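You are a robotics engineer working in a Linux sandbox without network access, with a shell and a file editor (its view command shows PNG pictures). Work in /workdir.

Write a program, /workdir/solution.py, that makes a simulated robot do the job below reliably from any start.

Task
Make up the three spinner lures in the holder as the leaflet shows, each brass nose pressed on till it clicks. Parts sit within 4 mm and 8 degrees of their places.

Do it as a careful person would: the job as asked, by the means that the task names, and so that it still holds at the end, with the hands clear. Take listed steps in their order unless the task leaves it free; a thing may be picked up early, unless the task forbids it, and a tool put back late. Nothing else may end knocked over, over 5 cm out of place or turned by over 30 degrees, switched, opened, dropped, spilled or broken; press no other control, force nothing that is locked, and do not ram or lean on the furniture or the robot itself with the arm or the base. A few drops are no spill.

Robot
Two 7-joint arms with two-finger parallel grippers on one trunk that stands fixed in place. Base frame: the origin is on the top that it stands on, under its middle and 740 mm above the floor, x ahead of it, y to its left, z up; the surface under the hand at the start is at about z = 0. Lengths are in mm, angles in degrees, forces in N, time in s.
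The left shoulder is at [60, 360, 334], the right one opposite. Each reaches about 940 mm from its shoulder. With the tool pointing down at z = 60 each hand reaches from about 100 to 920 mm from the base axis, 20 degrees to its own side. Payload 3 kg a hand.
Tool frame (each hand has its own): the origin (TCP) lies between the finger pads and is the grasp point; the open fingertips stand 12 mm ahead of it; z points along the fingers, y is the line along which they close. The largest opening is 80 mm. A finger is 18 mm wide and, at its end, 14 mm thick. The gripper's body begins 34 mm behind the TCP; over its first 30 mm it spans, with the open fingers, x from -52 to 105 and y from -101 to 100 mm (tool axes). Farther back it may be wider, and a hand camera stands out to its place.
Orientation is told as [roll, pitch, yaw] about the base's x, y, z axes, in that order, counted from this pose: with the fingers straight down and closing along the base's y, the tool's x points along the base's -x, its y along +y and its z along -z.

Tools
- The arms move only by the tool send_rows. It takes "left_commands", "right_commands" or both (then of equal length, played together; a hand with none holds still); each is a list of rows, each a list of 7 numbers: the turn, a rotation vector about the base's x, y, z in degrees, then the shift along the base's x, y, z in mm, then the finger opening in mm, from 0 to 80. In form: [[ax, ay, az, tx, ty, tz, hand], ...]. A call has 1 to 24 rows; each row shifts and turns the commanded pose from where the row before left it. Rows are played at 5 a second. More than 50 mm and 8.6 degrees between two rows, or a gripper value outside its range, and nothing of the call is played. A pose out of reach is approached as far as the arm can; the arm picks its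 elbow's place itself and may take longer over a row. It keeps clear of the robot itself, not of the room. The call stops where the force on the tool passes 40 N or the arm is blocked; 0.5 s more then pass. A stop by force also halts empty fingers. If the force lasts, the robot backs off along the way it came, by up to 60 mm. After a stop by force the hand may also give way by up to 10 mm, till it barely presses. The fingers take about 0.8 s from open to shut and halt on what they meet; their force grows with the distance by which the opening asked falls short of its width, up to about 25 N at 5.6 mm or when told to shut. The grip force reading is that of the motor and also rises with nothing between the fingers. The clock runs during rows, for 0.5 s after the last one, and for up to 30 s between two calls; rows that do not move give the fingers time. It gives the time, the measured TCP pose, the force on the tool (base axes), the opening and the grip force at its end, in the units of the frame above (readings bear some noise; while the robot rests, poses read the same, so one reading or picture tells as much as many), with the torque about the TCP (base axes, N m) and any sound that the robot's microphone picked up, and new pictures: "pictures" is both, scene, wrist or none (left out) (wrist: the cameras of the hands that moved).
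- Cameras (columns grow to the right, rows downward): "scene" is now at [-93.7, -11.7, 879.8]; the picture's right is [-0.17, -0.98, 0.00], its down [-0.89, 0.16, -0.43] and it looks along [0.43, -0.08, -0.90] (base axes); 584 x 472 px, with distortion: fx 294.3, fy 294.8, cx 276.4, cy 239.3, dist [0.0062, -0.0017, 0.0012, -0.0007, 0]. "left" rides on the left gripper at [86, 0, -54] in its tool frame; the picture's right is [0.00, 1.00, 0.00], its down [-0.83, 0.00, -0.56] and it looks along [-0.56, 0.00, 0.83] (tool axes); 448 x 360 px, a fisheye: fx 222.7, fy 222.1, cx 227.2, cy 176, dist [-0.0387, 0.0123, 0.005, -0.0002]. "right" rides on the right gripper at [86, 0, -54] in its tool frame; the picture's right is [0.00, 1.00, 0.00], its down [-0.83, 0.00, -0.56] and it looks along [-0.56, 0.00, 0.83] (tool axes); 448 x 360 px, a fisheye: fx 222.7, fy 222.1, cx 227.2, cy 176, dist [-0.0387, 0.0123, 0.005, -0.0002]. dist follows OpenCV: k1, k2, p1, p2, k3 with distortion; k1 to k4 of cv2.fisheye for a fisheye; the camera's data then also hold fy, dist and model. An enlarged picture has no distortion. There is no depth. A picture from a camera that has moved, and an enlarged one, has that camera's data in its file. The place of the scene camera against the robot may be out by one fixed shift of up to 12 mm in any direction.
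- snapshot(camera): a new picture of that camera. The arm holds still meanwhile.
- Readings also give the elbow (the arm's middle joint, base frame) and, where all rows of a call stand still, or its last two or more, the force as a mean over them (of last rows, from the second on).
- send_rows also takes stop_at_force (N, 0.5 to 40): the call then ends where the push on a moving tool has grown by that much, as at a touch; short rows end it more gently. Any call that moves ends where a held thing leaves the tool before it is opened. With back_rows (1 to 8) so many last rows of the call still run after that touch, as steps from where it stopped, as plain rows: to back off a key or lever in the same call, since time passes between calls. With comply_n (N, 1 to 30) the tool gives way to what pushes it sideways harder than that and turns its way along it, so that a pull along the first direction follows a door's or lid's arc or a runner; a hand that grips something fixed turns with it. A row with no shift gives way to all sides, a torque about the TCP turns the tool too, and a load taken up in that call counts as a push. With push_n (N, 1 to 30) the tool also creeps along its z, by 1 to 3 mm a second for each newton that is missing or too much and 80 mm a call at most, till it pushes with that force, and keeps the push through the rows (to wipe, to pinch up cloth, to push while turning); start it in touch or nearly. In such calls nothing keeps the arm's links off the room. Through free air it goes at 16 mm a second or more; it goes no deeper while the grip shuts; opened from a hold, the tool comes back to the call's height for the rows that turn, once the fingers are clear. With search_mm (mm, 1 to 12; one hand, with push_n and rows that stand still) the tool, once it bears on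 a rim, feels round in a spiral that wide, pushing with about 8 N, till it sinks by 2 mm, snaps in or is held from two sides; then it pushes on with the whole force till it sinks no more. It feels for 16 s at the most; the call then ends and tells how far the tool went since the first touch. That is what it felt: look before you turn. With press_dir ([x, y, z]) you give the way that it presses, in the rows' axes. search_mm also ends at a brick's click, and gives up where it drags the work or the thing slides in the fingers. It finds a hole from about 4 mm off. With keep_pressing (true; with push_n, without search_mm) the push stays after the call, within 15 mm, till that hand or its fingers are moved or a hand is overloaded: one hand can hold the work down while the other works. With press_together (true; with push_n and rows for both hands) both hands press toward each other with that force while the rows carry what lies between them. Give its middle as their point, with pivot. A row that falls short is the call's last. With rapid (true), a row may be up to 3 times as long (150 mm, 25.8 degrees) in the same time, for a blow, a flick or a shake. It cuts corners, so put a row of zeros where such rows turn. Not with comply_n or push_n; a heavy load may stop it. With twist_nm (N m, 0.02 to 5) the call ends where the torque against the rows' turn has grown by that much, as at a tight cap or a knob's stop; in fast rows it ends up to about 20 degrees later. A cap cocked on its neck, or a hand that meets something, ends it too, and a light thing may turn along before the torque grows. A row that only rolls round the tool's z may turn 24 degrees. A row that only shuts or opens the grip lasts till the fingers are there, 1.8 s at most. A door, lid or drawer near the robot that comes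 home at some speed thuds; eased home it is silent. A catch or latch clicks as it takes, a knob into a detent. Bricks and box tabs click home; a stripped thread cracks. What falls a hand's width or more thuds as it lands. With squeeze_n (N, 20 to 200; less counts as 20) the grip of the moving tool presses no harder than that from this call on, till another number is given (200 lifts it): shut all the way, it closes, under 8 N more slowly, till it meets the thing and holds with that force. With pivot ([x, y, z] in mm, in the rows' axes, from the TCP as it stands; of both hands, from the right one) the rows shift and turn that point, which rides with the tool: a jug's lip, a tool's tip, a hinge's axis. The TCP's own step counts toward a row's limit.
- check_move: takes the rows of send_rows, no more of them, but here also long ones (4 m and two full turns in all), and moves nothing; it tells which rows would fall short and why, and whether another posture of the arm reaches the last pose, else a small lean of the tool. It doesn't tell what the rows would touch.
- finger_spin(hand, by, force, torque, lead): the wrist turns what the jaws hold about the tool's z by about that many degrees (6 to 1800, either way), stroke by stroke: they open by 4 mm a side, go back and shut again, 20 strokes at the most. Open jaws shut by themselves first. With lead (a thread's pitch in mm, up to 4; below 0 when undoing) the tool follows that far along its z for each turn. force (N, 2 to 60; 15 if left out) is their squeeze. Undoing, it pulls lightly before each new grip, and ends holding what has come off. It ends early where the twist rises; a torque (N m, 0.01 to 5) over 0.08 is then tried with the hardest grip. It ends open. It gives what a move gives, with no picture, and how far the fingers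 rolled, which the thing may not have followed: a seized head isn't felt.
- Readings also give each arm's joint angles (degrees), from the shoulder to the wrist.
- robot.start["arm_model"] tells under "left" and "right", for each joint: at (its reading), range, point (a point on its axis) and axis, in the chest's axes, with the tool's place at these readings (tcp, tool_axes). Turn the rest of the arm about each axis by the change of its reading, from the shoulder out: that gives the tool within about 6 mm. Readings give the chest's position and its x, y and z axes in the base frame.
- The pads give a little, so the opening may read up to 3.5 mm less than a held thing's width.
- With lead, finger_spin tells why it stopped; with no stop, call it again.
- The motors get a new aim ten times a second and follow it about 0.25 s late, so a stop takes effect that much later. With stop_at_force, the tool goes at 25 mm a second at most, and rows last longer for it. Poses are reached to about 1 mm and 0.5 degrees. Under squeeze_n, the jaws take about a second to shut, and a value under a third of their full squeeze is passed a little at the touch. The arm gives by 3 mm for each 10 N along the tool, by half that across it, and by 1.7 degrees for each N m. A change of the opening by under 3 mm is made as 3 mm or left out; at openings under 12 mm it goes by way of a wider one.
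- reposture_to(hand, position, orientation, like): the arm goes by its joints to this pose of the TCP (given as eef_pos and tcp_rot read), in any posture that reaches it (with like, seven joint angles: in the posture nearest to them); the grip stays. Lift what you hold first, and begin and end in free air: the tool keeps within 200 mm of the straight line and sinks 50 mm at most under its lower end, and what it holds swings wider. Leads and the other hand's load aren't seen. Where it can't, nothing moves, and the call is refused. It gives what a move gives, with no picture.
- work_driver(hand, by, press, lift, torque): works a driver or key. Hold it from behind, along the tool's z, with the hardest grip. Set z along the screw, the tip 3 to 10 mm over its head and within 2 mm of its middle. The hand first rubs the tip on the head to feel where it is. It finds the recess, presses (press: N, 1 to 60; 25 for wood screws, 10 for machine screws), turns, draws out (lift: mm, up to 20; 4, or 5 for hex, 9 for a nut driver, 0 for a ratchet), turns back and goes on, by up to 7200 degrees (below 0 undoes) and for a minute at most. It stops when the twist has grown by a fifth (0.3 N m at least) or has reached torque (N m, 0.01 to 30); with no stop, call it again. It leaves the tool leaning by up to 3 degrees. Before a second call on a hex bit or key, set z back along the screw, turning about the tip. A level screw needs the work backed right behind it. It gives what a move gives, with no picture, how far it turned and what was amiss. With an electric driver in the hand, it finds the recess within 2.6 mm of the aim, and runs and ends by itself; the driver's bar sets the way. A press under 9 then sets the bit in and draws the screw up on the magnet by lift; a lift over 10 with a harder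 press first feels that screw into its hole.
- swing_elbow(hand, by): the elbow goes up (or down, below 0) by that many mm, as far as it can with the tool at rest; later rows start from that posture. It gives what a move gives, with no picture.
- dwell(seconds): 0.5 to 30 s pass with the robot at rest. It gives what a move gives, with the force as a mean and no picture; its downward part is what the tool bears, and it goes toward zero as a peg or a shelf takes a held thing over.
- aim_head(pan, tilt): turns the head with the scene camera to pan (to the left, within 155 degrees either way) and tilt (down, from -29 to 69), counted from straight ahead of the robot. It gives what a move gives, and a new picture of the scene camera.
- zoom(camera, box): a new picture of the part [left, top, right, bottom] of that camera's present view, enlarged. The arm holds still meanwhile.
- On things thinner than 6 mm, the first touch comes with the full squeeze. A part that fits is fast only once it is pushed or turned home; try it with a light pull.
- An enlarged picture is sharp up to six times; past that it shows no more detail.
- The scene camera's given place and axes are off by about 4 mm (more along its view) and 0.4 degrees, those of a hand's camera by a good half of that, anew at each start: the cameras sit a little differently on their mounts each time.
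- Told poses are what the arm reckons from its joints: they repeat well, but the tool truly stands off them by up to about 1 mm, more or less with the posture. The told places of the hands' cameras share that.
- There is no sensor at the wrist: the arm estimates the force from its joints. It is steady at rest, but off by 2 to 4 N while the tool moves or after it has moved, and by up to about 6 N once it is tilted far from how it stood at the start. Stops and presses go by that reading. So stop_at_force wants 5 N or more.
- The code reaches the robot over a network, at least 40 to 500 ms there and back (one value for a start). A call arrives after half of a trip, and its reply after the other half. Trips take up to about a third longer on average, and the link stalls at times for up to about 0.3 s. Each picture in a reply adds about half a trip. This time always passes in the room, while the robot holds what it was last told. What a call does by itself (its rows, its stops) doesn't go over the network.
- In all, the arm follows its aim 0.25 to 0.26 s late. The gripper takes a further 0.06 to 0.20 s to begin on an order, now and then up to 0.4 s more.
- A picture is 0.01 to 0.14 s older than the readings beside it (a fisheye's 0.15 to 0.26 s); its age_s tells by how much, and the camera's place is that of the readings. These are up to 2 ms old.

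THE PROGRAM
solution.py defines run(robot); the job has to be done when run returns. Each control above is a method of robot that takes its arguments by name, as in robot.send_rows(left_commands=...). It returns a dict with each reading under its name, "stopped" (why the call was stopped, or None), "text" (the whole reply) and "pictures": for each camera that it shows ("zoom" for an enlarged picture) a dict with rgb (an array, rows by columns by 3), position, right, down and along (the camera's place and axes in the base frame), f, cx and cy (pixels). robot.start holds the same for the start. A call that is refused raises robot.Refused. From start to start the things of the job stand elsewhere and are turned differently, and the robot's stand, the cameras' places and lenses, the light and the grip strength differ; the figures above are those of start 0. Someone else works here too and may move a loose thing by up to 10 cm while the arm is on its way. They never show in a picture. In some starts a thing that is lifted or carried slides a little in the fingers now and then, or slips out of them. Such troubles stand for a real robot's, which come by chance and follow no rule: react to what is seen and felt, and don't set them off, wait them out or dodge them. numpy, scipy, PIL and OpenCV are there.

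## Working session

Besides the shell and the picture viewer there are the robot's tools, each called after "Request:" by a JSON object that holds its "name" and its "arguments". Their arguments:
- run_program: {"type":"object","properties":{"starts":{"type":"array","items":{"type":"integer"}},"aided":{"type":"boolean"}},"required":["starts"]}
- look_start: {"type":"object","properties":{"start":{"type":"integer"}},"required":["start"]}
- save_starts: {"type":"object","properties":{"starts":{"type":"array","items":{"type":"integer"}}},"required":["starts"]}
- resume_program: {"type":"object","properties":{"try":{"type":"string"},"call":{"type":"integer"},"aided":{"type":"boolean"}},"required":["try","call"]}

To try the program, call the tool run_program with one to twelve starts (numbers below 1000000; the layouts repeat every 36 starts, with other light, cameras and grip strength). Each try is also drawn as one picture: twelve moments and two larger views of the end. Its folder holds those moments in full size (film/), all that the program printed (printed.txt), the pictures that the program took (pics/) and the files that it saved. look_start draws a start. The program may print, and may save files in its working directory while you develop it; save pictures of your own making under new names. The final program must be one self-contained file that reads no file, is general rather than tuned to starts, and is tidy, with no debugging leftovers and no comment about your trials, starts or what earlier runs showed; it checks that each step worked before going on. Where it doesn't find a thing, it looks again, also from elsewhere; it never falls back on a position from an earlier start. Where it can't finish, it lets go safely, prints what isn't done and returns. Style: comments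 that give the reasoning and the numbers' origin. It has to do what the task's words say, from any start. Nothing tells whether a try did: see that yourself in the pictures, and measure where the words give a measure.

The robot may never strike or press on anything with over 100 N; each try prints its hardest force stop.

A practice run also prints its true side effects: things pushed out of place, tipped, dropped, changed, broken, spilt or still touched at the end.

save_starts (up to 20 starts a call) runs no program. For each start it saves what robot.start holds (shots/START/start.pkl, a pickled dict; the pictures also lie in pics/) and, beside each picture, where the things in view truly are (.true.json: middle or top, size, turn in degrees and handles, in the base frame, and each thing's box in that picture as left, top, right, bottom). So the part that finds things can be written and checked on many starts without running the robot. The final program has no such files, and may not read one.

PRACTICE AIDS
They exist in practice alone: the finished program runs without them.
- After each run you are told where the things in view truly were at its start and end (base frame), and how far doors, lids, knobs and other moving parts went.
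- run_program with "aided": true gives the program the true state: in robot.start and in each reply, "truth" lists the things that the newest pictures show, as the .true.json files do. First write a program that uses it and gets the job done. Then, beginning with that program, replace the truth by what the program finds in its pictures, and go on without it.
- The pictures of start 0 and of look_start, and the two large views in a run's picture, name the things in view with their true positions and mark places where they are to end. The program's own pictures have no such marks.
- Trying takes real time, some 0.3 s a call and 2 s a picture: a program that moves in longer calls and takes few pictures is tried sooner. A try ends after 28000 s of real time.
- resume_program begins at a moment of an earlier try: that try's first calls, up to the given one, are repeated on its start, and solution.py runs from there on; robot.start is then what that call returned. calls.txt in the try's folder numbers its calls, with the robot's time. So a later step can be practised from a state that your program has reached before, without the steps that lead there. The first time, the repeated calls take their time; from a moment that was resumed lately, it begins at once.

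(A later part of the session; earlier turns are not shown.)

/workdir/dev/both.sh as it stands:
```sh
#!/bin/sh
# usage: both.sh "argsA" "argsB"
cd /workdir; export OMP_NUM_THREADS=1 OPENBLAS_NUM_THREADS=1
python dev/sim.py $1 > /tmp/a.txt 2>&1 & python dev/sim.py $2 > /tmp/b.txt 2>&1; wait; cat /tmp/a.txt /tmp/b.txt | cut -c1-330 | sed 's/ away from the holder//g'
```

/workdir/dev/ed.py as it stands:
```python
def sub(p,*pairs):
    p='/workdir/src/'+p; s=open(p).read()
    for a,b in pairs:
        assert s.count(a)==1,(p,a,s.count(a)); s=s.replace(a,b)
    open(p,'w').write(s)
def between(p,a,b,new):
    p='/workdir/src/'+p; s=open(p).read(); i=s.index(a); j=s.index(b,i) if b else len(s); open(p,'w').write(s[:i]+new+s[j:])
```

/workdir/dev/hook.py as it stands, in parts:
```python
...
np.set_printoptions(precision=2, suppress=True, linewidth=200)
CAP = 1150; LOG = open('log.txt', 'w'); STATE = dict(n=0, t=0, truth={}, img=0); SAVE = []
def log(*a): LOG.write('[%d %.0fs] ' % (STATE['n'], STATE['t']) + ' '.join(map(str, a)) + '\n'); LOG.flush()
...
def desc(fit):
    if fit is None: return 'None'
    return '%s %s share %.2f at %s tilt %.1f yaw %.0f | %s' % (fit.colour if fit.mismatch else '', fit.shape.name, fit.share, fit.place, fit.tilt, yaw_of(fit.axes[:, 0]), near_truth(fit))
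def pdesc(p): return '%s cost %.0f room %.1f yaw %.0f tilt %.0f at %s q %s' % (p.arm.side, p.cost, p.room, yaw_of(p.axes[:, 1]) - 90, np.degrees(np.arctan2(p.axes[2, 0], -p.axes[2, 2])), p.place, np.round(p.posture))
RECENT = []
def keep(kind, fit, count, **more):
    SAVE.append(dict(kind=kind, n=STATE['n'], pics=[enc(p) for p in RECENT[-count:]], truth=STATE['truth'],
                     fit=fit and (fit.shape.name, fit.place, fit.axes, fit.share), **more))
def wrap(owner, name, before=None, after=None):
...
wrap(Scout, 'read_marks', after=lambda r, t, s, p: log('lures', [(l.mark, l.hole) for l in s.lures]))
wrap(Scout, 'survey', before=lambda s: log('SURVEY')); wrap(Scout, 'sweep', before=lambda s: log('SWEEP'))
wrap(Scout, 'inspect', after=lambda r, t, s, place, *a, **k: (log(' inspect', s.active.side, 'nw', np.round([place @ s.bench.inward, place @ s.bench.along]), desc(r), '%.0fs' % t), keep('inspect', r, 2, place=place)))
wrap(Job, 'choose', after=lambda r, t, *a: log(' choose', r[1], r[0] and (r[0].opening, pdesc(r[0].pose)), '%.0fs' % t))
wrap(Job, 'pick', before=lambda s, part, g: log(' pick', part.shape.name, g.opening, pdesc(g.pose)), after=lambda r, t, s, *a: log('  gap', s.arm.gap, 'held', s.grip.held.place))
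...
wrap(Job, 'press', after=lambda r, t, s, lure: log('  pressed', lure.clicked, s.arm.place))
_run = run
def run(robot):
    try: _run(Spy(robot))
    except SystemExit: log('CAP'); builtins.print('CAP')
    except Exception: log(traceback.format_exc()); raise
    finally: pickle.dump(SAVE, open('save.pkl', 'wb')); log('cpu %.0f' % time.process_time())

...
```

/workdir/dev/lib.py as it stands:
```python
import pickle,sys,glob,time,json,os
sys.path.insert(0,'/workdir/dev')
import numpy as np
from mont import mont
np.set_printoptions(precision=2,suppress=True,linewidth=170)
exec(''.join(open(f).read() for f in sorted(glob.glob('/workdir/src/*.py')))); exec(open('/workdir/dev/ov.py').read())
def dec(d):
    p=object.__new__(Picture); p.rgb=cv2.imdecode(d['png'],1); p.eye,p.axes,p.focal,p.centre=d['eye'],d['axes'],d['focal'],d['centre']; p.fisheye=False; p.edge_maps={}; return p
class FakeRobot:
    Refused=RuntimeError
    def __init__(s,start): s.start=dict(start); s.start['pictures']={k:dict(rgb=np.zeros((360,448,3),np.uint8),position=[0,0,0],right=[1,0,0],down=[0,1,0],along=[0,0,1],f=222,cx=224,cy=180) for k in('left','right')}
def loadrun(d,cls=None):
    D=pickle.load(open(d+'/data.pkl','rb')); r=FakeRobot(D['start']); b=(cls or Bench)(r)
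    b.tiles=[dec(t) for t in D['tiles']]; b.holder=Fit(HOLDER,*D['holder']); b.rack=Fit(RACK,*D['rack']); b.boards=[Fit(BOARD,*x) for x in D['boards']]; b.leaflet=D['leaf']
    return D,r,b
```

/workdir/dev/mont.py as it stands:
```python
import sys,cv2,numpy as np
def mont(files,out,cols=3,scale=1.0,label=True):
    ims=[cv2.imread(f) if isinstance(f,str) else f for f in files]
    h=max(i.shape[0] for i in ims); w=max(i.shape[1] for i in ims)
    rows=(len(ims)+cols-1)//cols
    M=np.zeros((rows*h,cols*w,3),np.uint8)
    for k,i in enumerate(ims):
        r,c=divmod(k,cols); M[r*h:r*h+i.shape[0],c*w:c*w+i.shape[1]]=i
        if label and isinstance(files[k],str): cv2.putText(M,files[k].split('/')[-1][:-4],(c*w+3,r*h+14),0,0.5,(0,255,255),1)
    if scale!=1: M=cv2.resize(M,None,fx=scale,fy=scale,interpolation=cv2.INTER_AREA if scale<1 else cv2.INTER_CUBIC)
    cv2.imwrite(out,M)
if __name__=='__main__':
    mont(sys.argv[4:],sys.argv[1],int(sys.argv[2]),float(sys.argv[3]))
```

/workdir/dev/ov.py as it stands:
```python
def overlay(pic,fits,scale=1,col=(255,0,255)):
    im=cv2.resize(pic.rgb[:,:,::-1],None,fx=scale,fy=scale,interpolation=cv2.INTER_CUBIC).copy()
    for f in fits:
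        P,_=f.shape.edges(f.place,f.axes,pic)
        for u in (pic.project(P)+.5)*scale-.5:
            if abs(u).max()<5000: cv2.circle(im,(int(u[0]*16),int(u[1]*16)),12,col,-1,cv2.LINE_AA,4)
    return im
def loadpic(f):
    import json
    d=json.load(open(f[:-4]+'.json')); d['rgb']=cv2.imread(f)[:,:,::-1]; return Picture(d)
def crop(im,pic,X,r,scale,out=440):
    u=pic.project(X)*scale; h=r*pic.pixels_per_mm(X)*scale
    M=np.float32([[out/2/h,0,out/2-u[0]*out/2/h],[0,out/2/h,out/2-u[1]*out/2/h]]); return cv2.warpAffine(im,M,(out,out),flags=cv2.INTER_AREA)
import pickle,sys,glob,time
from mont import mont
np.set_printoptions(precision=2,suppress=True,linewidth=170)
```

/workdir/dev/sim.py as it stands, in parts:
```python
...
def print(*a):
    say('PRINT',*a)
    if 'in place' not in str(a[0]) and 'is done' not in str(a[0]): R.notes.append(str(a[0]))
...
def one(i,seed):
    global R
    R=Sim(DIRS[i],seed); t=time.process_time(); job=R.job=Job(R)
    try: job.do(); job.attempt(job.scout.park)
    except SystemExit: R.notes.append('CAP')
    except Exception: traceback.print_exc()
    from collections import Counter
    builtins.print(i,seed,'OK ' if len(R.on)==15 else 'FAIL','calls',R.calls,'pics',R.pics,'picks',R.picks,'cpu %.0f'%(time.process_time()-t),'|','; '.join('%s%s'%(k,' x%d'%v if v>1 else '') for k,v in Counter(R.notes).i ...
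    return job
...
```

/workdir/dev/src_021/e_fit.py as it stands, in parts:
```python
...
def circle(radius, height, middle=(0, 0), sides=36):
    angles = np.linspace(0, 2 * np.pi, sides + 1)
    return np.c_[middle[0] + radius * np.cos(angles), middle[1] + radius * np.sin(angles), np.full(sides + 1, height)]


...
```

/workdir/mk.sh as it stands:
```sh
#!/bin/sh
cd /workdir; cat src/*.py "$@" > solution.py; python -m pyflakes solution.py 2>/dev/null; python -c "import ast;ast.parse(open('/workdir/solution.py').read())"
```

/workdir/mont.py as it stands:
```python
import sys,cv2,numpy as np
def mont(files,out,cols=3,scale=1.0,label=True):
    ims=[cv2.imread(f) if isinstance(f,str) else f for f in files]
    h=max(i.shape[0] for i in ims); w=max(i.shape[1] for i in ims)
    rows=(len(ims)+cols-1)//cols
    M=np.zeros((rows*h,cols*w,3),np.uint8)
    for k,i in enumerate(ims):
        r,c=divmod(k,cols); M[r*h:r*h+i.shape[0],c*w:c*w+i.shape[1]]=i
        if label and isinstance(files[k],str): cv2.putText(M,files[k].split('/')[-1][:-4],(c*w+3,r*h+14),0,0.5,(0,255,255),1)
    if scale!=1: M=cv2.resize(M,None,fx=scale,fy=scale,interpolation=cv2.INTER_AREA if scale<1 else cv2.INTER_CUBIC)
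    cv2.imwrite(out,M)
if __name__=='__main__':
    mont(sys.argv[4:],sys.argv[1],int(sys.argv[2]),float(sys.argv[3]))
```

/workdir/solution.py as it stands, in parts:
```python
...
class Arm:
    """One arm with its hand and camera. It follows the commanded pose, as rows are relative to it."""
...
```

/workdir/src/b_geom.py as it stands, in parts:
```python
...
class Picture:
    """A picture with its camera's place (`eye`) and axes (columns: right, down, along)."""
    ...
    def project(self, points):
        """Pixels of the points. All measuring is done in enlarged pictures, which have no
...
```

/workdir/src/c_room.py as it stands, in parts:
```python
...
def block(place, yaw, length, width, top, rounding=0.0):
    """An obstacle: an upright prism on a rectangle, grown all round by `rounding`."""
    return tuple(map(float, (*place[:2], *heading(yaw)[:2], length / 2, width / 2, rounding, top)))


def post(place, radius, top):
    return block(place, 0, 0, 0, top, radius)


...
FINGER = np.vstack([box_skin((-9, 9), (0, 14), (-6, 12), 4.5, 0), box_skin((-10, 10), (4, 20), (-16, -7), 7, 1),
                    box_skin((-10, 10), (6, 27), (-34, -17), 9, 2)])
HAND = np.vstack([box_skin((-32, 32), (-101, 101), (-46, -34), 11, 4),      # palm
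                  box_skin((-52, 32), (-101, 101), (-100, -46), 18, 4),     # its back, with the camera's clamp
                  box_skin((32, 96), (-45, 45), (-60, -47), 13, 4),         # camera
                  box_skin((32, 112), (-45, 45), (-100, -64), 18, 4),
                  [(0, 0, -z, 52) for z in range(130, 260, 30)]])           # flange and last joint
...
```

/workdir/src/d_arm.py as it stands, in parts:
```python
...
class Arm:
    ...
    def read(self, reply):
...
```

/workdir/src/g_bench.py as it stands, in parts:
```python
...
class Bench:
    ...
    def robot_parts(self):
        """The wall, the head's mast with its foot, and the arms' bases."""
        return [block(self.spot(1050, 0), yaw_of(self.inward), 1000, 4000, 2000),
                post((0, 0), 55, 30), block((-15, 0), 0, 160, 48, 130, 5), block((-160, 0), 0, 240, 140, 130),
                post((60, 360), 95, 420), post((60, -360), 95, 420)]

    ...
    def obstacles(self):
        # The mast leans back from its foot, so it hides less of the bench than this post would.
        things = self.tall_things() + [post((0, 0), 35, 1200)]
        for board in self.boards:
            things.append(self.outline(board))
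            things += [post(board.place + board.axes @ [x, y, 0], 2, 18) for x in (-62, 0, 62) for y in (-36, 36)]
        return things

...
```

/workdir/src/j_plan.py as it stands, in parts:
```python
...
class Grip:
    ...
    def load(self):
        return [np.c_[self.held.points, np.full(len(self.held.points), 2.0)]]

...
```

View /workdir/v/m.png

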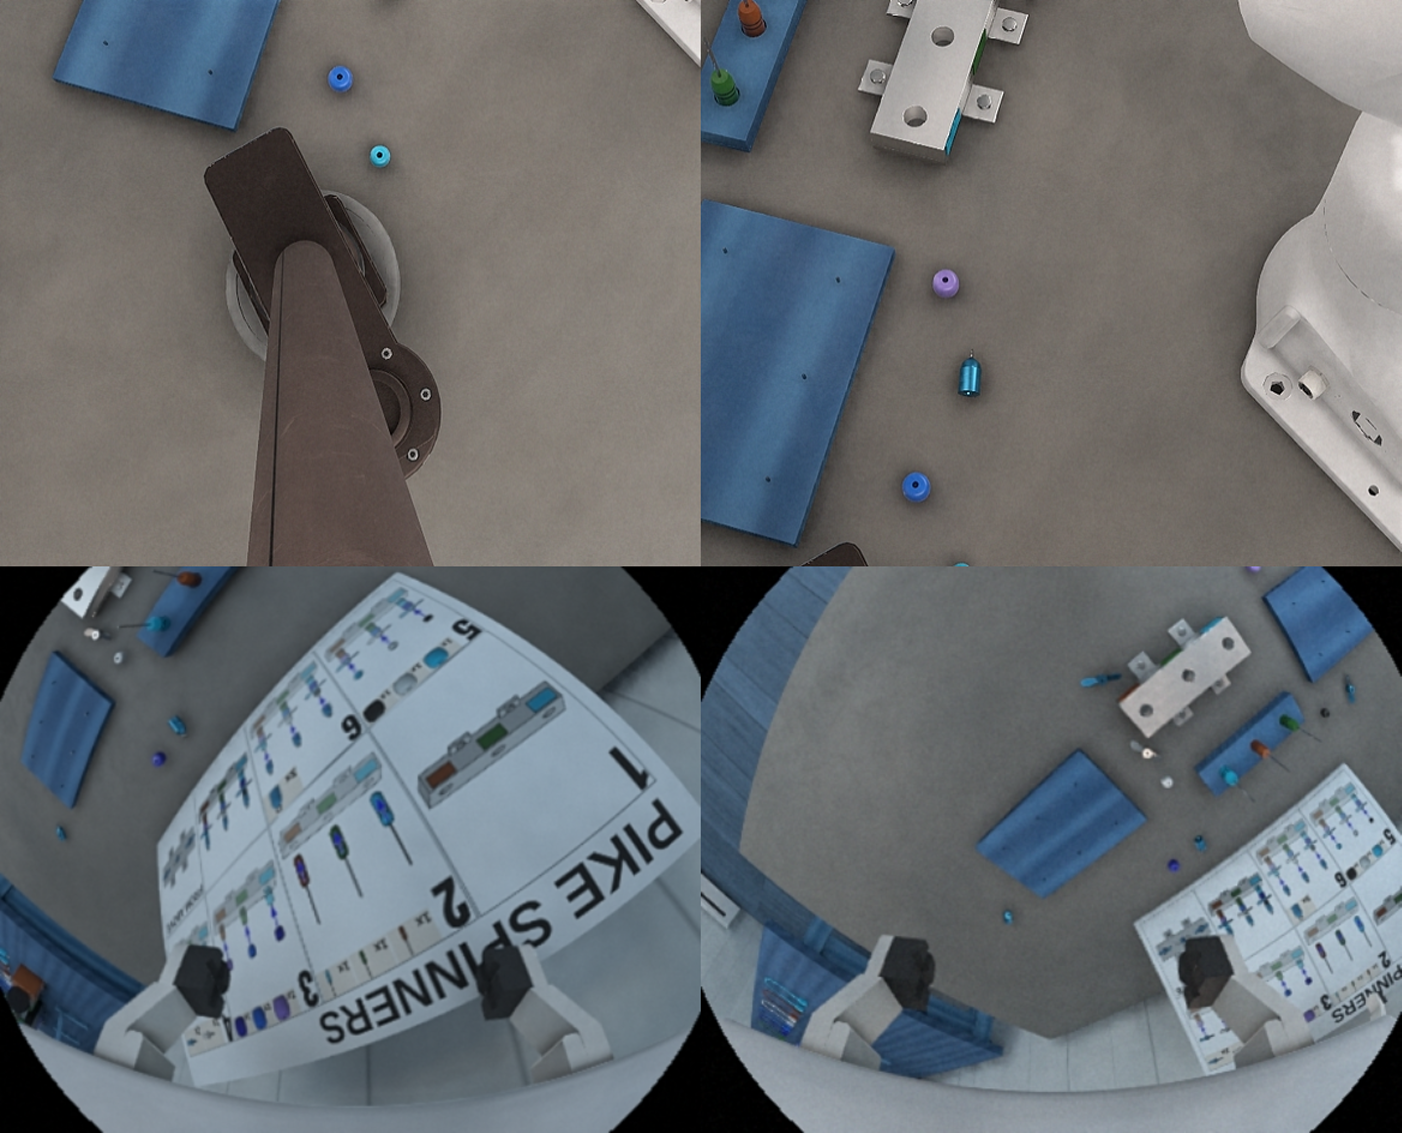

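```bash
cd /workdir; rm -f v/m.png; cat > dev/t20.py <<'E'
exec(open('/workdir/dev/lib.py').read())
out=[]
for f in glob.glob('runs/*/pics/*.json')+glob.glob('shots/*/pics/*.json'):
    if 'true' in f: continue
    d=json.load(open(f))
    if 'position' not in d or d['position'][2]>700: continue
    d['rgb']=np.zeros((2,2,3),np.uint8); p=Picture(d); X=np.array([30,0,50.])
    l=(X-p.eye)@p.axes
    if l[2]<10: continue
    u=p.project(X); W,H=(448,360)
    if 20<u[0]<W-20 and 20<u[1]<H-20: out.append((np.linalg.norm(l)/p.focal[0],p.eye[2],f,u,p.eye))
out.sort(key=lambda t:t[0]); print(len(out))
for o in out[:25]: print(o)
mont([o[2][:-5]+'.png' for o in out[:12]],'v/m.png',4,.9)
E
python dev/t20.py
```

```text
25
(np.float64(0.5997461259637592), np.float64(249.4), 'runs/020_start144/pics/1042_zoom.json', array([ 78.7 , 267.04]), array([139.6,   1.3, 249.4]))
(np.float64(0.599930124338966), np.float64(249.5), 'runs/020_start144/pics/1156_zoom.json', array([ 82.53, 267.42]), array([139.8,   0.9, 249.5]))
(np.float64(0.600231506405132), np.float64(249.7), 'runs/020_start144/pics/1266_zoom.json', array([ 81.54, 266.18]), array([139.7,   1. , 249.7]))
(np.float64(0.6009057893253497), np.float64(249.4), 'runs/020_start144/pics/598_zoom.json', array([ 81.14, 266.69]), array([139.4,   1.2, 249.4]))
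(np.float64(0.6011393246872729), np.float64(249.7), 'runs/020_start144/pics/703_zoom.json', array([ 81.58, 267.93]), array([139.3,   0.8, 249.7]))
(np.float64(0.6015977956950255), np.float64(250.1), 'runs/020_start144/pics/353_zoom.json', array([ 80.34, 266.25]), array([139.4,   0.9, 250.1]))
(np.float64(0.6024335781092924), np.float64(249.5), 'runs/020_start144/pics/493_zoom.json', array([ 81.59, 267.74]), array([139.3,   1.1, 249.5]))
(np.float64(0.6028521055588121), np.float64(249.5), 'runs/020_start144/pics/815_zoom.json', array([ 81.63, 267.16]), array([139.1,   1.8, 249.5]))
(np.float64(0.6035088293741722), np.float64(249.5), 'runs/020_start144/pics/928_zoom.json', array([ 82.46, 268.1 ]), array([139.9,   1.2, 249.5]))
(np.float64(0.6666849694090332), np.float64(249.5), 'runs/020_start144/pics/2204_zoom.json', array([ 97.65, 160.94]), array([168.5,  70.7, 249.5]))
(np.float64(0.6668580346341537), np.float64(249.7), 'runs/020_start144/pics/1507_zoom.json', array([100.15, 161.75]), array([167.9,  70.3, 249.7]))
(np.float64(0.6669587926000753), np.float64(249.4), 'runs/020_start144/pics/1865_zoom.json', array([ 98.78, 161.42]), array([168.1,  70. , 249.4]))
(np.float64(0.6683425774796473), np.float64(249.0), 'runs/020_start144/pics/1397_zoom.json', array([ 98.4 , 160.85]), array([167.8,  70.5, 249. ]))
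(np.float64(0.6685777662943899), np.float64(249.1), 'runs/020_start144/pics/1757_zoom.json', array([ 99.28, 161.73]), array([167.4,  70.3, 249.1]))
(np.float64(0.6686307710007444), np.float64(249.7), 'runs/020_start144/pics/2091_zoom.json', array([ 98.93, 161.81]), array([168.1,  70.5, 249.7]))
(np.float64(0.6692166273580542), np.float64(249.4), 'runs/020_start144/pics/2321_zoom.json', array([101.19, 161.57]), array([168. ,  70.1, 249.4]))
(np.float64(0.6694417565566698), np.float64(249.9), 'runs/020_start144/pics/1973_zoom.json', array([ 98.48, 162.28]), array([168.3,  70.6, 249.9]))
(np.float64(0.670738276356062), np.float64(249.4), 'runs/020_start144/pics/1636_zoom.json', array([ 99.85, 161.53]), array([168.3,  70.6, 249.4]))
(np.float64(0.7875707195805545), np.float64(139.2), 'runs/021_start152/pics/462_zoom.json', array([125.92, 259.62]), array([458.9, 333.2, 139.2]))
(np.float64(1.5047107415704255), np.float64(204.2), 'runs/006_start0/pics/017_right.json', array([369.69, 246.79]), array([ 263.6, -184.2,  204.2]))
(np.float64(1.6224355406882405), np.float64(204.5), 'runs/006_start0/pics/018_zoom.json', array([165.12,  83.43]), array([ 263.7, -184.6,  204.5]))
(np.float64(1.7691653351170888), np.float64(121.2), 'runs/013_start0/pics/170_right.json', array([ 43.88, 176.93]), array([ 397.6, -122.5,  121.2]))
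(np.float64(1.781498847616416), np.float64(126.8), 'runs/012_start0/pics/202_right.json', array([ 44.5 , 189.42]), array([ 400.1, -120.5,  126.8]))
(np.float64(1.9342263040966994), np.float64(185.4), 'runs/009_start0/pics/116_right.json', array([264.34, 318.93]), array([ 362.8, -237.6,  185.4]))
(np.float64(3.774039381148228), np.float64(115.6), 'runs/013_start0/pics/153_right.json', array([414.22, 326.89]), array([ 598.4, -615.7,  115.6]))
```

View /workdir/v/m.png

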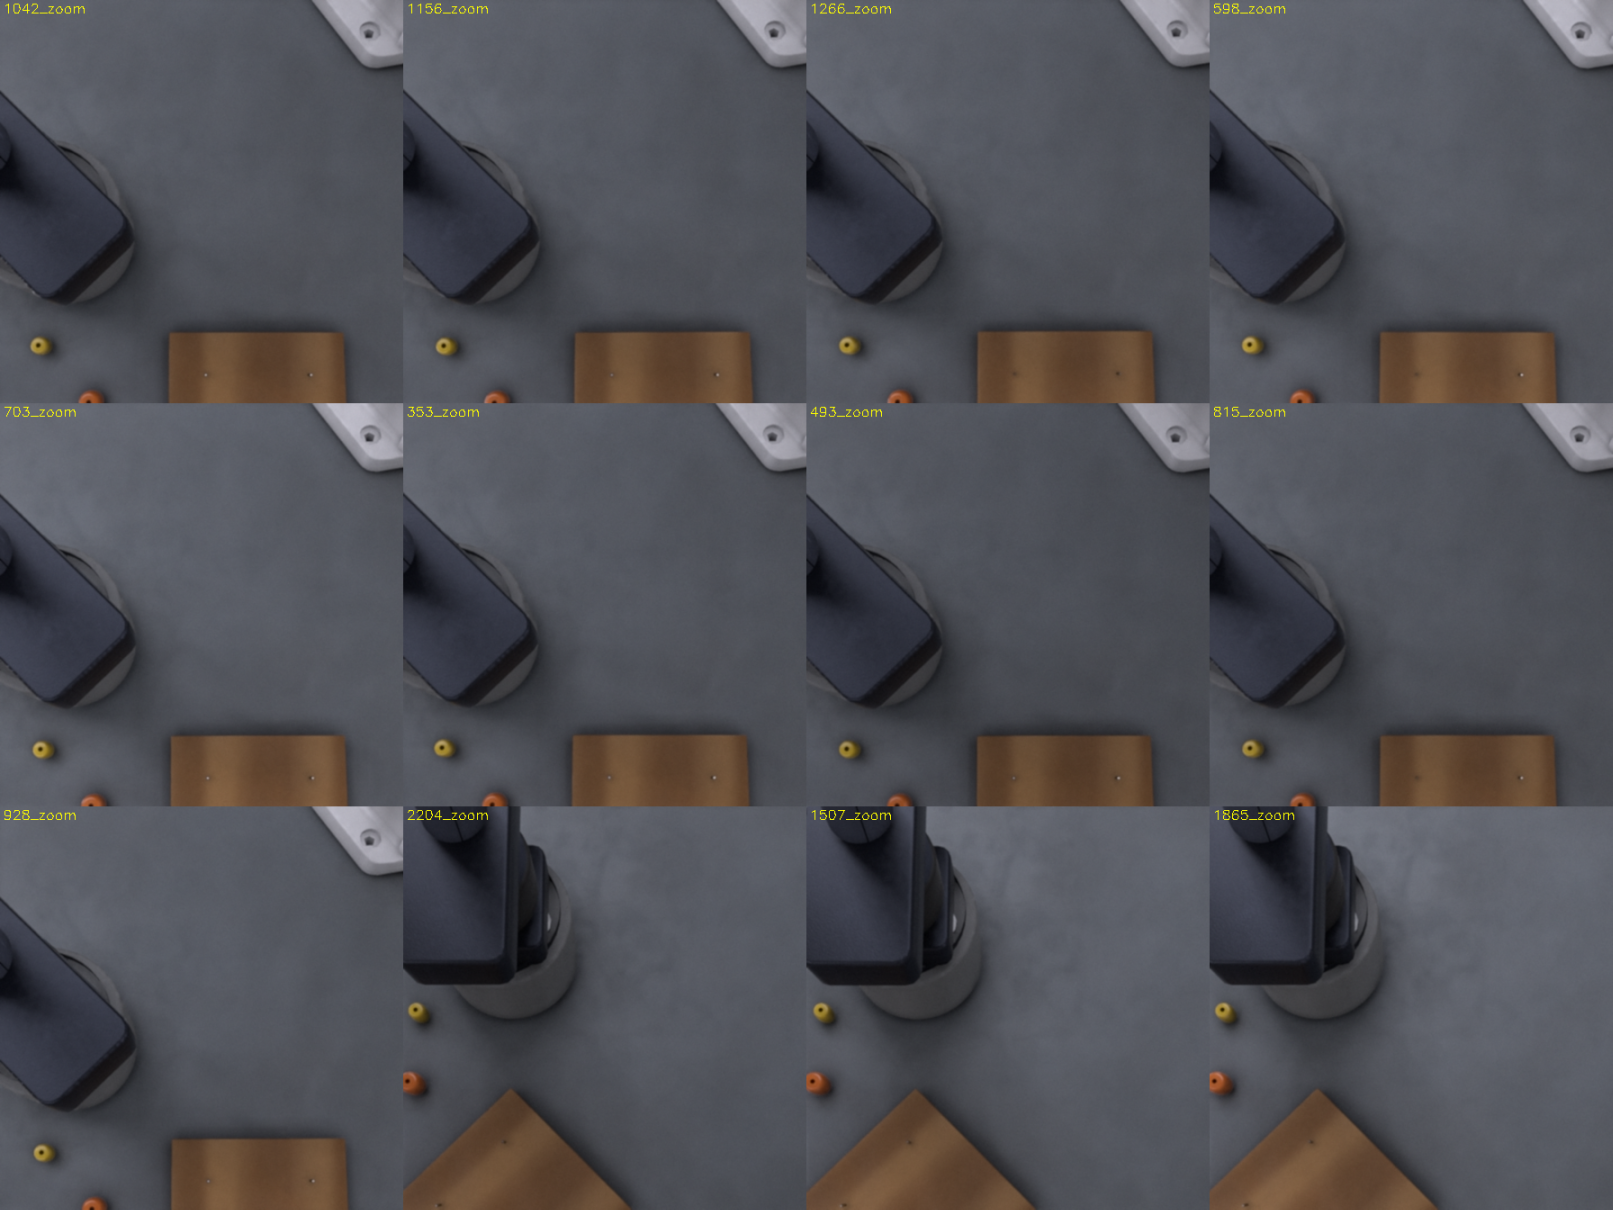

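```bash
cd /workdir; rm -f v/m.png; cat > dev/t20.py <<'E'
exec(open('/workdir/dev/lib.py').read())
F=['runs/020_start144/pics/1042_zoom.png','runs/020_start144/pics/2204_zoom.png','runs/020_start144/pics/014_zoom.png','runs/021_start152/pics/462_zoom.png','runs/006_start0/pics/018_zoom.png','runs/012_start0/pics/202_right.png']
F[2]=sorted(glob.glob('runs/020_start144/pics/0*_zoom.png'))[0]
P=[loadpic(f) for f in F]
def tri(obs):
    r=least_squares(lambda X:np.ravel([P[k].project(X)-u for k,u in obs]),[30,0,80.]); return r.x,r.fun
print(tri([(0,np.array([127,222])/.9),(1,np.array([505-403,957-806])/.9)]))
ims=[]
for p in P:
    im=cv2.resize(p.rgb[:,:,::-1],None,fx=1.3,fy=1.3).copy(); im=np.uint8(255*(im/255.)**.6)
    L=[circle(48,0),circle(48,45),np.array([[66,23,118],[66,-23,118],[-60,-23,118],[-60,23,118],[66,23,118.]]),circle(15,118)]
    for l in L: cv2.polylines(im,[np.int32((p.project(l)+.5)*1.3)],False,(255,0,255),1)
    ims.append(im)
mont(ims,'v/m.png',3,.8)
E
python dev/t20.py
```

```text
(array([ 68.96,  24.42, 100.77]), array([-0.57, -1.45, -0.58,  1.49]))
```

View /workdir/v/m.png

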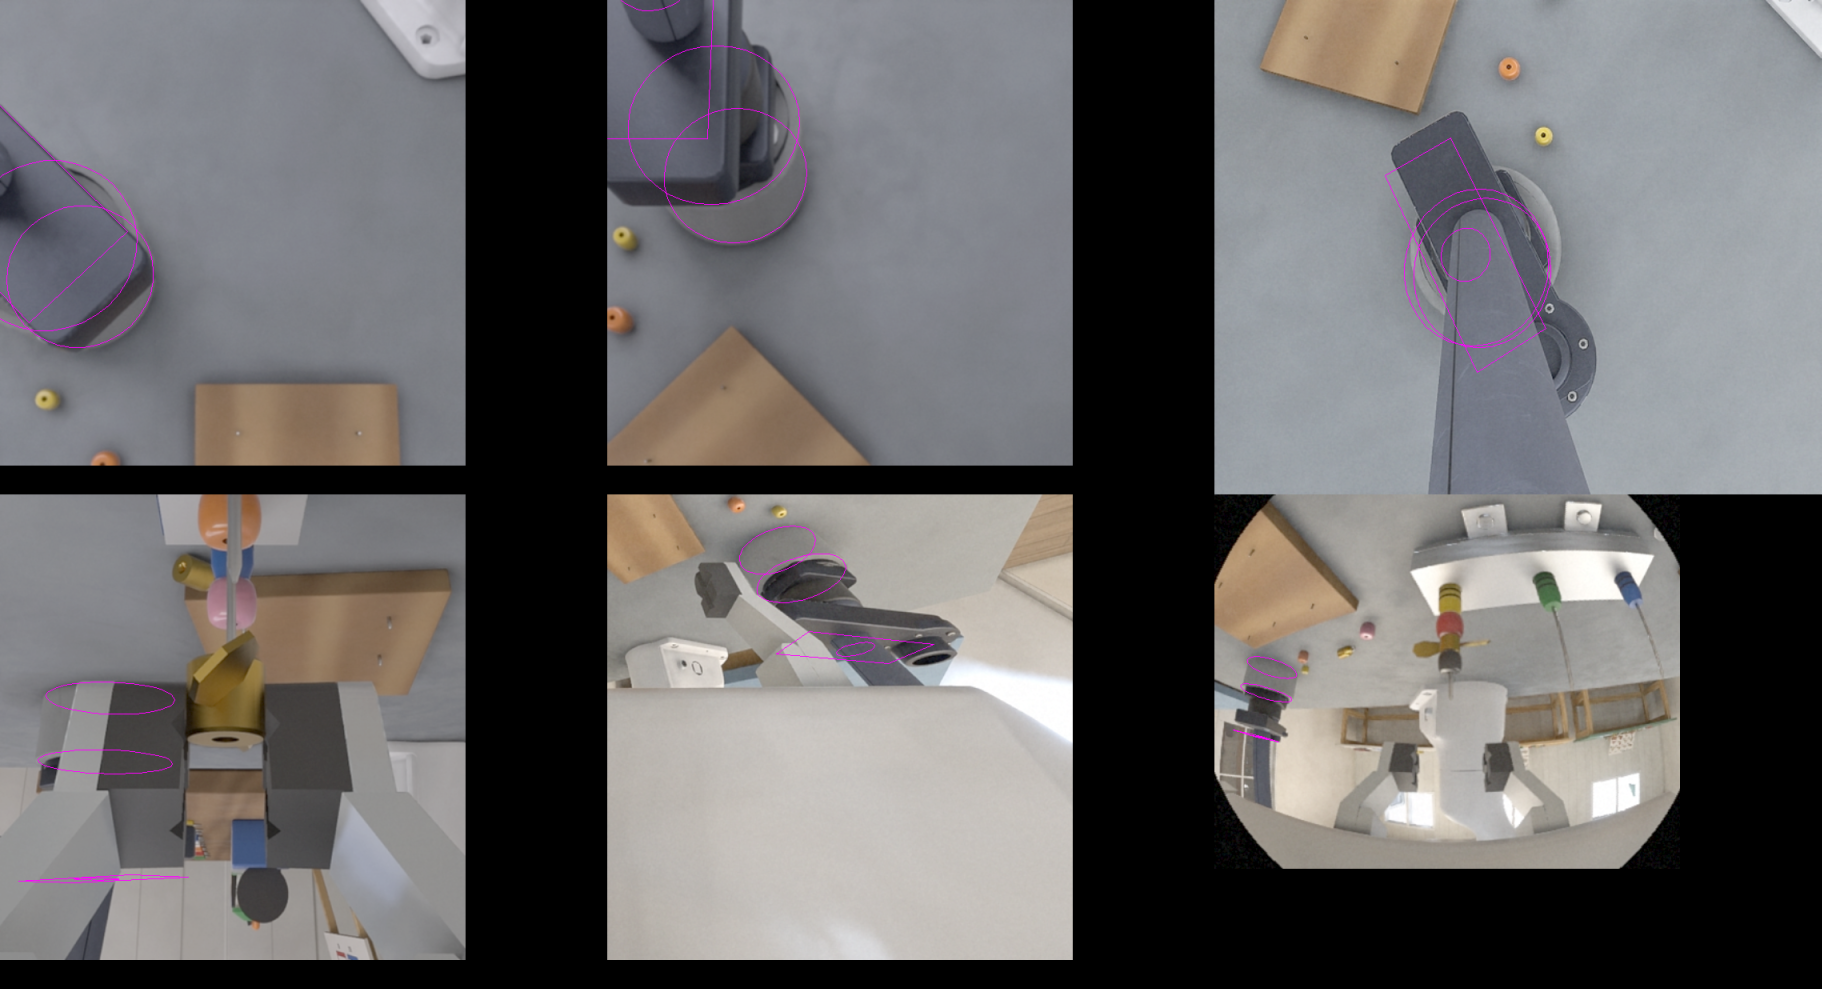

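```bash
cd /workdir; python - <<'E'
exec(open('dev/ed.py').read())
sub('g_bench.py',("post((0, 0), 55, 30), block((-15, 0), 0, 160, 48, 130, 5), block((-160, 0), 0, 240, 140, 130),",
 "post((0, 0), 52, 70), block((-15, 0), 0, 160, 42, 105, 6), block((-160, 0), 0, 240, 140, 130),"),
 ("post((0, 0), 35, 1200)","post((0, 0), 22, 1200)"))
E
V=1 dev/both.sh "0:0" "1:0" | tail -70
```

```text
[725] pick nose tilt 90 [ 12 193] open 25 left cost 11 room 15.0 yaw -34 tilt 12 nw [ 12 194] q [ 79.  25.  -1. 131.  15.  34.  31.]
[732]   to left cost 141 room 15.0 yaw -45 tilt 12 nw [270 151] q [ 49.  12.  -0. 154.   2.  27.   2.]
[742] pick nose tilt 90 [270 150] open 25 left cost 17 room 13.6 yaw -225 tilt -30 nw [270 151] q [  49.   18.    0.  141.    2.   51. -178.]
[752]   to left cost 45 room 15.0 yaw 60 tilt 50 nw [279 147] q [ 31.  16.  -0. 153.  82.  51.  14.]
[763] pick nose tilt 0 [270 150] open 25 left cost 11 room 15.0 yaw -240 tilt -12 nw [270 150] q [  49.   11.    0.  154.   -5.   26. -186.]
[772]   to left cost 7 room 15.0 yaw -166 tilt -12 nw [ 89 460] q [  60.   43.   -0.   86.   14.   56. -115.]
[788] PRINT blue lure: brass nose in place
0 0 OK  calls 791 pics 153 picks 23 cpu 65 | moving the silver propeller; dear propeller [ 37 472] 65 r3.5; dear small bead [-15  83] 77 r2.3
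[159] pick body tilt 0 [207 437] open 14 left cost 7 room 15.0 yaw -210 tilt -0 nw [207 437] q [  53.   35.   -0.  103.    0.   42. -157.]
[166]   to left cost 7 room 15.0 yaw -225 tilt -0 nw [ 89 340] q [  66.   27.   -0.  119.    0.   35. -159.]
[181] PRINT yellow lure: yellow body in place
[186] pick body tilt 0 [208 489] open 14 left cost 7 room 15.0 yaw -210 tilt 0 nw [208 489] q [  52.   43.   -0.   88.    0.   49. -158.]
[193]   to left cost 7 room 15.0 yaw -225 tilt -0 nw [ 89 400] q [  64.   34.    0.  105.    0.   41. -161.]
[208] PRINT green lure: green body in place
[215] pick body tilt 0 [207 385] open 14 left cost 7 room 15.0 yaw 15 tilt -0 nw [207 385] q [ 54.  28.   0. 116.   0.  37.  69.]
[223]   to left cost 7 room 15.0 yaw -105 tilt -0 nw [ 89 460] q [ 62.  43.  -0.  89.   0.  48. -43.]
[238] PRINT blue lure: blue body in place
[247] pick big bead tilt 0 [ 44 641] open 28 right cost 15 room 15.0 yaw 15 tilt 24 nw [ 44 641] q [ -6.  20.  -0. 134. -11.  49. -12.]
[256]   to right cost 18 room 12.8 yaw 61 tilt 24 nw [ 89 340] q [ 40.  -4.   0. 158. -11.  50. -12.]
[271] PRINT yellow lure: red big bead in place
[278] pick big bead tilt 0 [ 74 568] open 28 right cost 14 room 15.0 yaw -180 tilt -24 nw [ 74 568] q [   1.   17.    0.  140.    1.   47. -179.]
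[286]   to right cost 28 room 9.7 yaw -136 tilt -24 nw [ 89 400] q [  29.   -2.    0.  155.   -8.   51. -189.]
[301] PRINT green lure: orange big bead in place
[310] pick big bead tilt 0 [ 62 191] open 28 left cost 15 room 10.5 yaw 15 tilt 12 nw [ 62 191] q [ 76.  18.  -1. 141.  32.  24.  61.]
[319]   to left cost 14 room 15.0 yaw -91 tilt 12 nw [ 89 460] q [ 64.  48.  -0.  76.  -6.  67. -25.]
[334] PRINT blue lure: pink big bead in place
[341] pick propeller tilt 0 [261 261] open 23 left cost 12 room 15.0 yaw 4 tilt 12 nw [261 261] q [ 49.  22.  -1. 136.  19.  31.  35.]
[349]   to left cost 8 room 15.0 yaw -45 tilt 12 nw [ 89 340] q [ 65.  29.   0. 109.   5.  54.  16.]
[364] PRINT yellow lure: gold propeller in place
[370] pick propeller tilt 0 [285 341] open 23 left cost 15 room 15.0 yaw -109 tilt 24 nw [285 341] q [ 51.  33.  -0. 115. -27.  49. -37.]
[379]   to left cost 18 room 15.0 yaw -45 tilt 24 nw [ 89 400] q [62. 45.  0. 79.  7. 79. 14.]
[394] PRINT green lure: silver propeller in place
[401] pick small bead tilt 0 [ 89 155] open 25 left cost 12 room 14.4 yaw -15 tilt 12 nw [ 89 155] q [ 74.  14.  -1. 146.  23.  27.  37.]
[408]   to left cost 26 room 15.0 yaw -45 tilt 12 nw [315 150] q [ 42.  11.  -0. 154.  -1.  26.  -2.]
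[422] drag propeller [72 77] by [ 74 -42] left cost 51 room 7.7 yaw -15 tilt 45 nw [74 78] q [ 69.  19.   0. 142.  42.  58.  18.]
[434] pick propeller tilt 0 [146  34] open 23 left cost 39 room 15.0 yaw -134 tilt -12 nw [146  34] q [  87.    6.    1.  165.   91.    8. -137.]
[444]   to left cost 9 room 15.0 yaw -45 tilt -12 nw [ 89 460] q [ 62.  37.   1. 101.  -8.  31.  23.]
[459] PRINT blue lure: gold propeller in place
[468] pick small bead tilt 0 [280 641] open 25 right cost 17 room 15.0 yaw -120 tilt 24 nw [280 641] q [ 11.  33.  -1. 119.  59.  22.  77.]
[476]   to right cost 11 room 15.0 yaw 45 tilt 24 nw [ 89 340] q [ 38.  -4.  -0. 157.  -4.  51.  -4.]
[491] PRINT yellow lure: black small bead in place
[500] pick small bead tilt 0 [246 152] open 25 left cost 11 room 15.0 yaw -240 tilt -12 nw [246 152] q [  53.   12.    0.  153.   -3.   27. -184.]
[509]   to left cost 8 room 15.0 yaw -240 tilt -12 nw [ 89 400] q [  64.   38.    0.   93.    1.   61. -176.]
[524] PRINT green lure: white small bead in place
[531] pick small bead tilt 0 [315 150] open 25 left cost 11 room 15.0 yaw -45 tilt 12 nw [315 150] q [ 42.  12.  -0. 154.  -1.  26.  -2.]
[540]   to left cost 8 room 15.0 yaw -239 tilt 12 nw [ 89 460] q [  62.   37.    0.  101.   -2.   30. -175.]
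[555] PRINT blue lure: yellow small bead in place
[565] pick nose tilt 90 [286 562] open 19 right cost 61 room 3.5 yaw -96 tilt 36 nw [290 559] q [ 13.  31.  -0. 122.  70.  36.  47.]
[574]   to right cost 150 room 10.7 yaw 90 tilt 12 nw [ 99 186] q [ 64.   5.   1. 161. -12.  25. -14.]
[589] pick nose tilt 90 [105 180] open 25 left cost 16 room 15.0 yaw -270 tilt -30 nw [104 181] q [  74.   24.    0.  127.   -9.   58. -189.]
[598]   to left cost 46 room 15.0 yaw 75 tilt 50 nw [248 205] q [ 40.  18.   0. 149. 104.  46.  17.]
[609] pick nose tilt 0 [240 210] open 25 left cost 11 room 15.0 yaw -240 tilt -12 nw [240 210] q [  53.   18.    0.  142.   -3.   32. -184.]
[617]   to left cost 7 room 15.0 yaw -177 tilt -12 nw [ 89 340] q [  64.   26.   -0.  115.   16.   45. -125.]
[633] PRINT yellow lure: brass nose in place
[643] pick nose tilt 90 [249 545] open 25 right cost 9 room 15.0 yaw 24 tilt 0 nw [250 545] q [ 18.  26.  -1. 131.   1.  23.  -8.]
[650]   to right cost 143 room 15.0 yaw -15 tilt 0 nw [211 586] q [ 10.  24.   1. 134.  -1.  22.  26.]
[660] pick nose tilt 90 [210 585] open 25 right cost 16 room 15.0 yaw -195 tilt -30 nw [211 586] q [   7.   34.    0.  111.   12.   63. -166.]
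[669]   to right cost 69 room 6.8 yaw -75 tilt 45 nw [100 188] q [ 54.   6.   0. 165. 121.  39.  12.]
[673] PRINT no clear way for the right arm
[685] pick nose tilt 0 [105 180] open 25 left cost 11 room 15.0 yaw -105 tilt 12 nw [105 180] q [ 72.  17.  -0. 142. -12.  32. -22.]
[694]   to left cost 7 room 15.0 yaw -77 tilt 12 nw [ 89 400] q [ 64.  38.  -0.  93.  -3.  61. -11.]
[710] PRINT green lure: brass nose in place
[717] pick nose tilt 90 [189 142] open 33 left cost 60 room 5.7 yaw -116 tilt 24 nw [193 144] q [ 65.  14.   0. 148. -31.  37. -22.]
[724]   to left cost 142 room 15.0 yaw -135 tilt 24 nw [244 153] q [ 57.  12.   0. 153. -51.  31. -30.]
[734] pick nose tilt 90 [240 150] open 25 left cost 16 room 15.0 yaw -225 tilt -30 nw [240 151] q [  53.   18.    0.  140.    5.   51. -177.]
[743]   to left cost 45 room 15.0 yaw 60 tilt 50 nw [249 147] q [ 36.  15.  -0. 154.  87.  50.  14.]
[754] pick nose tilt 0 [240 150] open 25 left cost 11 room 15.0 yaw -240 tilt -12 nw [240 150] q [  54.   12.    0.  153.   -3.   27. -183.]
[763]   to left cost 7 room 15.0 yaw -166 tilt -12 nw [ 89 460] q [  60.   43.   -0.   86.   14.   55. -114.]
[779] PRINT blue lure: brass nose in place
1 0 OK  calls 782 pics 153 picks 22 cpu 55 | drag propeller [72 77] 51 r7.7; dear nose [286 562] 61 r3.5; no clear way for the right arm
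```

```bash
cd /workdir; free -m; export OMP_NUM_THREADS=1; (/usr/bin/time -v python dev/sim.py 12:0 2>&1 | egrep "Maximum res|OK|FAIL" | cut -c1-300) & (python - <<'E'
import resource,sys
sys.argv=['x']
__name__='y'
exec(open('/workdir/dev/sim.py').read())
builtins.print(resource.getrusage(0).ru_maxrss/1e3, len(FINGER),len(HAND))
one(16,0)
builtins.print(resource.getrusage(0).ru_maxrss/1e3)
E
); wait
```

```text
               total        used        free      shared  buff/cache   available
Mem:            3984         348        3494          13         366        3636
Swap:              0           0           0Traceback (most recent call last):
  File "<stdin>", line 4, in <module>
  File "<string>", line 2, in <module>
  File "<string>", line 6, in <module>
  File "<string>", line 301, in <module>
    return _process_class(cls, init, repr, eq, order, unsafe_hash,
                          frozen, match_args, kw_only, slots,
                          weakref_slot)
    and _is_type(type, cls, dataclasses, dataclasses.KW_ONLY,
        ~~~~~~~~^^^^^^^^^^^^^^^^^^^^^^^^^^^^^^^^^^^^^^^^^^^^^
                 _is_kw_only))):
                 ^^^^^^^^^^^^
    ns = sys.modules.get(cls.__module__).__dict__
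         ^^^^^^^^^^^^^^^^^^^^^^^^^^^^^^^^^^^^^^^^
AttributeError: 'NoneType' object has no attribute '__dict__'. Did you mean: '__dir__'?
```

```bash
cd /workdir; sed -i "s/'cpu %.0f'%(time.process_time()-t),/'cpu %.0f'%(time.process_time()-t),'MB %.0f'%(__import__('resource').getrusage(0).ru_maxrss\/1e3),/" dev/sim.py; dev/both.sh "12:0 17:0 18:0" "16:0 19:0 2:0"
```

```text
12 0 OK  calls 711 pics 145 picks 19 cpu 45 MB 141 | moving the brass nose
17 0 OK  calls 786 pics 153 picks 21 cpu 60 MB 141 | moving the brass nose x2; moving the pink big bead; drag big bead [123 338] 40 r6.6; no clear way for the right arm; dear propeller [ 54 110] 77 r8.2; no arm finds a way there
18 0 OK  calls 797 pics 155 picks 22 cpu 84 MB 141 | moving the gold propeller x2; drag propeller [ 98 497] 10 r9.8
16 0 OK  calls 711 pics 143 picks 18 cpu 57 MB 147 | moving the brass nose; dear big bead [227 118] 68 r2.7
19 0 OK  calls 782 pics 153 picks 22 cpu 58 MB 147 | moving the brass nose; drag nose [ 43 407] 7 r15.0
2 0 OK  calls 782 pics 153 picks 23 cpu 45 MB 149 | moving the silver propeller; dear nose [306 371] 77 r15.0
```

```bash
cd /workdir; python - <<'E'
p='dev/hook.py'; s=open(p).read()
s=s.replace("RECENT = []","import collections; RECENT = collections.deque(maxlen=2)")
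s=s.replace("for p in RECENT[-count:]","for p in list(RECENT)[-count:]")
s=s.replace("wrap(Scout, 'sweep', before=lambda s: log('SWEEP'))","wrap(Scout, 'sweep', before=lambda s, p: log('SWEEP', len(p)))")
s=s.replace("r[0] and (r[0].opening, pdesc(r[0].pose))","r[0] and (getattr(r[0], 'opening', 'DRAG'), pdesc(r[0].pose))")
s=s.replace("_run = run\n","""wrap(Job, 'drag', before=lambda s, part, d: log(' drag', desc(part), 'by', d.shift, pdesc(d.pose)), after=lambda r, t, s, *a: log('  dragged to', s.scout.parts[-1].middle))
_move = Arm.move
def _m(s, place, axes=None, step=30.0, touch=None, loaded=False):
    r = _move(s, place, axes, step, touch, loaded)
    if loaded: log('    loaded aim', s.aim, 'at', s.place, 'F', s.force, 'gap', s.gap)
    return r
Arm.move = _m
_run = run
""")
s=s.replace("finally: pickle.dump(SAVE, open('save.pkl', 'wb')); log('cpu %.0f' % time.process_time())","finally: pickle.dump(SAVE, open('save.pkl', 'wb')); log('cpu %.0f' % time.process_time(), 'MB', __import__('resource').getrusage(0).ru_maxrss // 1000)")
s=s.replace("CAP = 1150","CAP = 1500")
open(p,'w').write(s)
E
./mk.sh dev/hook.py; grep -c . solution.py; grep -n "PRINT" runs/021_start146/log.txt | head -30
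```

```text
1797
25:[145 238s] PRINT moving the gold propeller away from the holder
45:[215 365s] PRINT yellow lure: yellow body in place
56:[248 415s] PRINT green lure: green body in place
67:[283 473s] PRINT blue lure: blue body in place
78:[318 532s] PRINT yellow lure: red big bead in place
89:[355 589s] PRINT green lure: orange big bead in place
100:[390 647s] PRINT blue lure: pink big bead in place
118:[451 746s] PRINT yellow lure: gold propeller in place
135:[494 822s] PRINT no arm finds a way there
148:[536 890s] PRINT green lure: silver propeller in place
177:[621 1072s] PRINT blue lure: gold propeller in place
188:[659 1139s] PRINT yellow lure: black small bead in place
196:[668 1157s] PRINT no arm finds a way there
202:[674 1173s] PRINT no arm finds a way there
208:[680 1188s] PRINT no arm finds a way there
214:[686 1204s] PRINT no arm finds a way there
220:[692 1219s] PRINT no arm finds a way there
226:[698 1234s] PRINT no arm finds a way there
232:[704 1250s] PRINT no arm finds a way there
238:[710 1266s] PRINT no arm finds a way there
244:[716 1283s] PRINT no arm finds a way there
250:[722 1298s] PRINT no arm finds a way there
261:[759 1366s] PRINT blue lure: yellow small bead in place
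```

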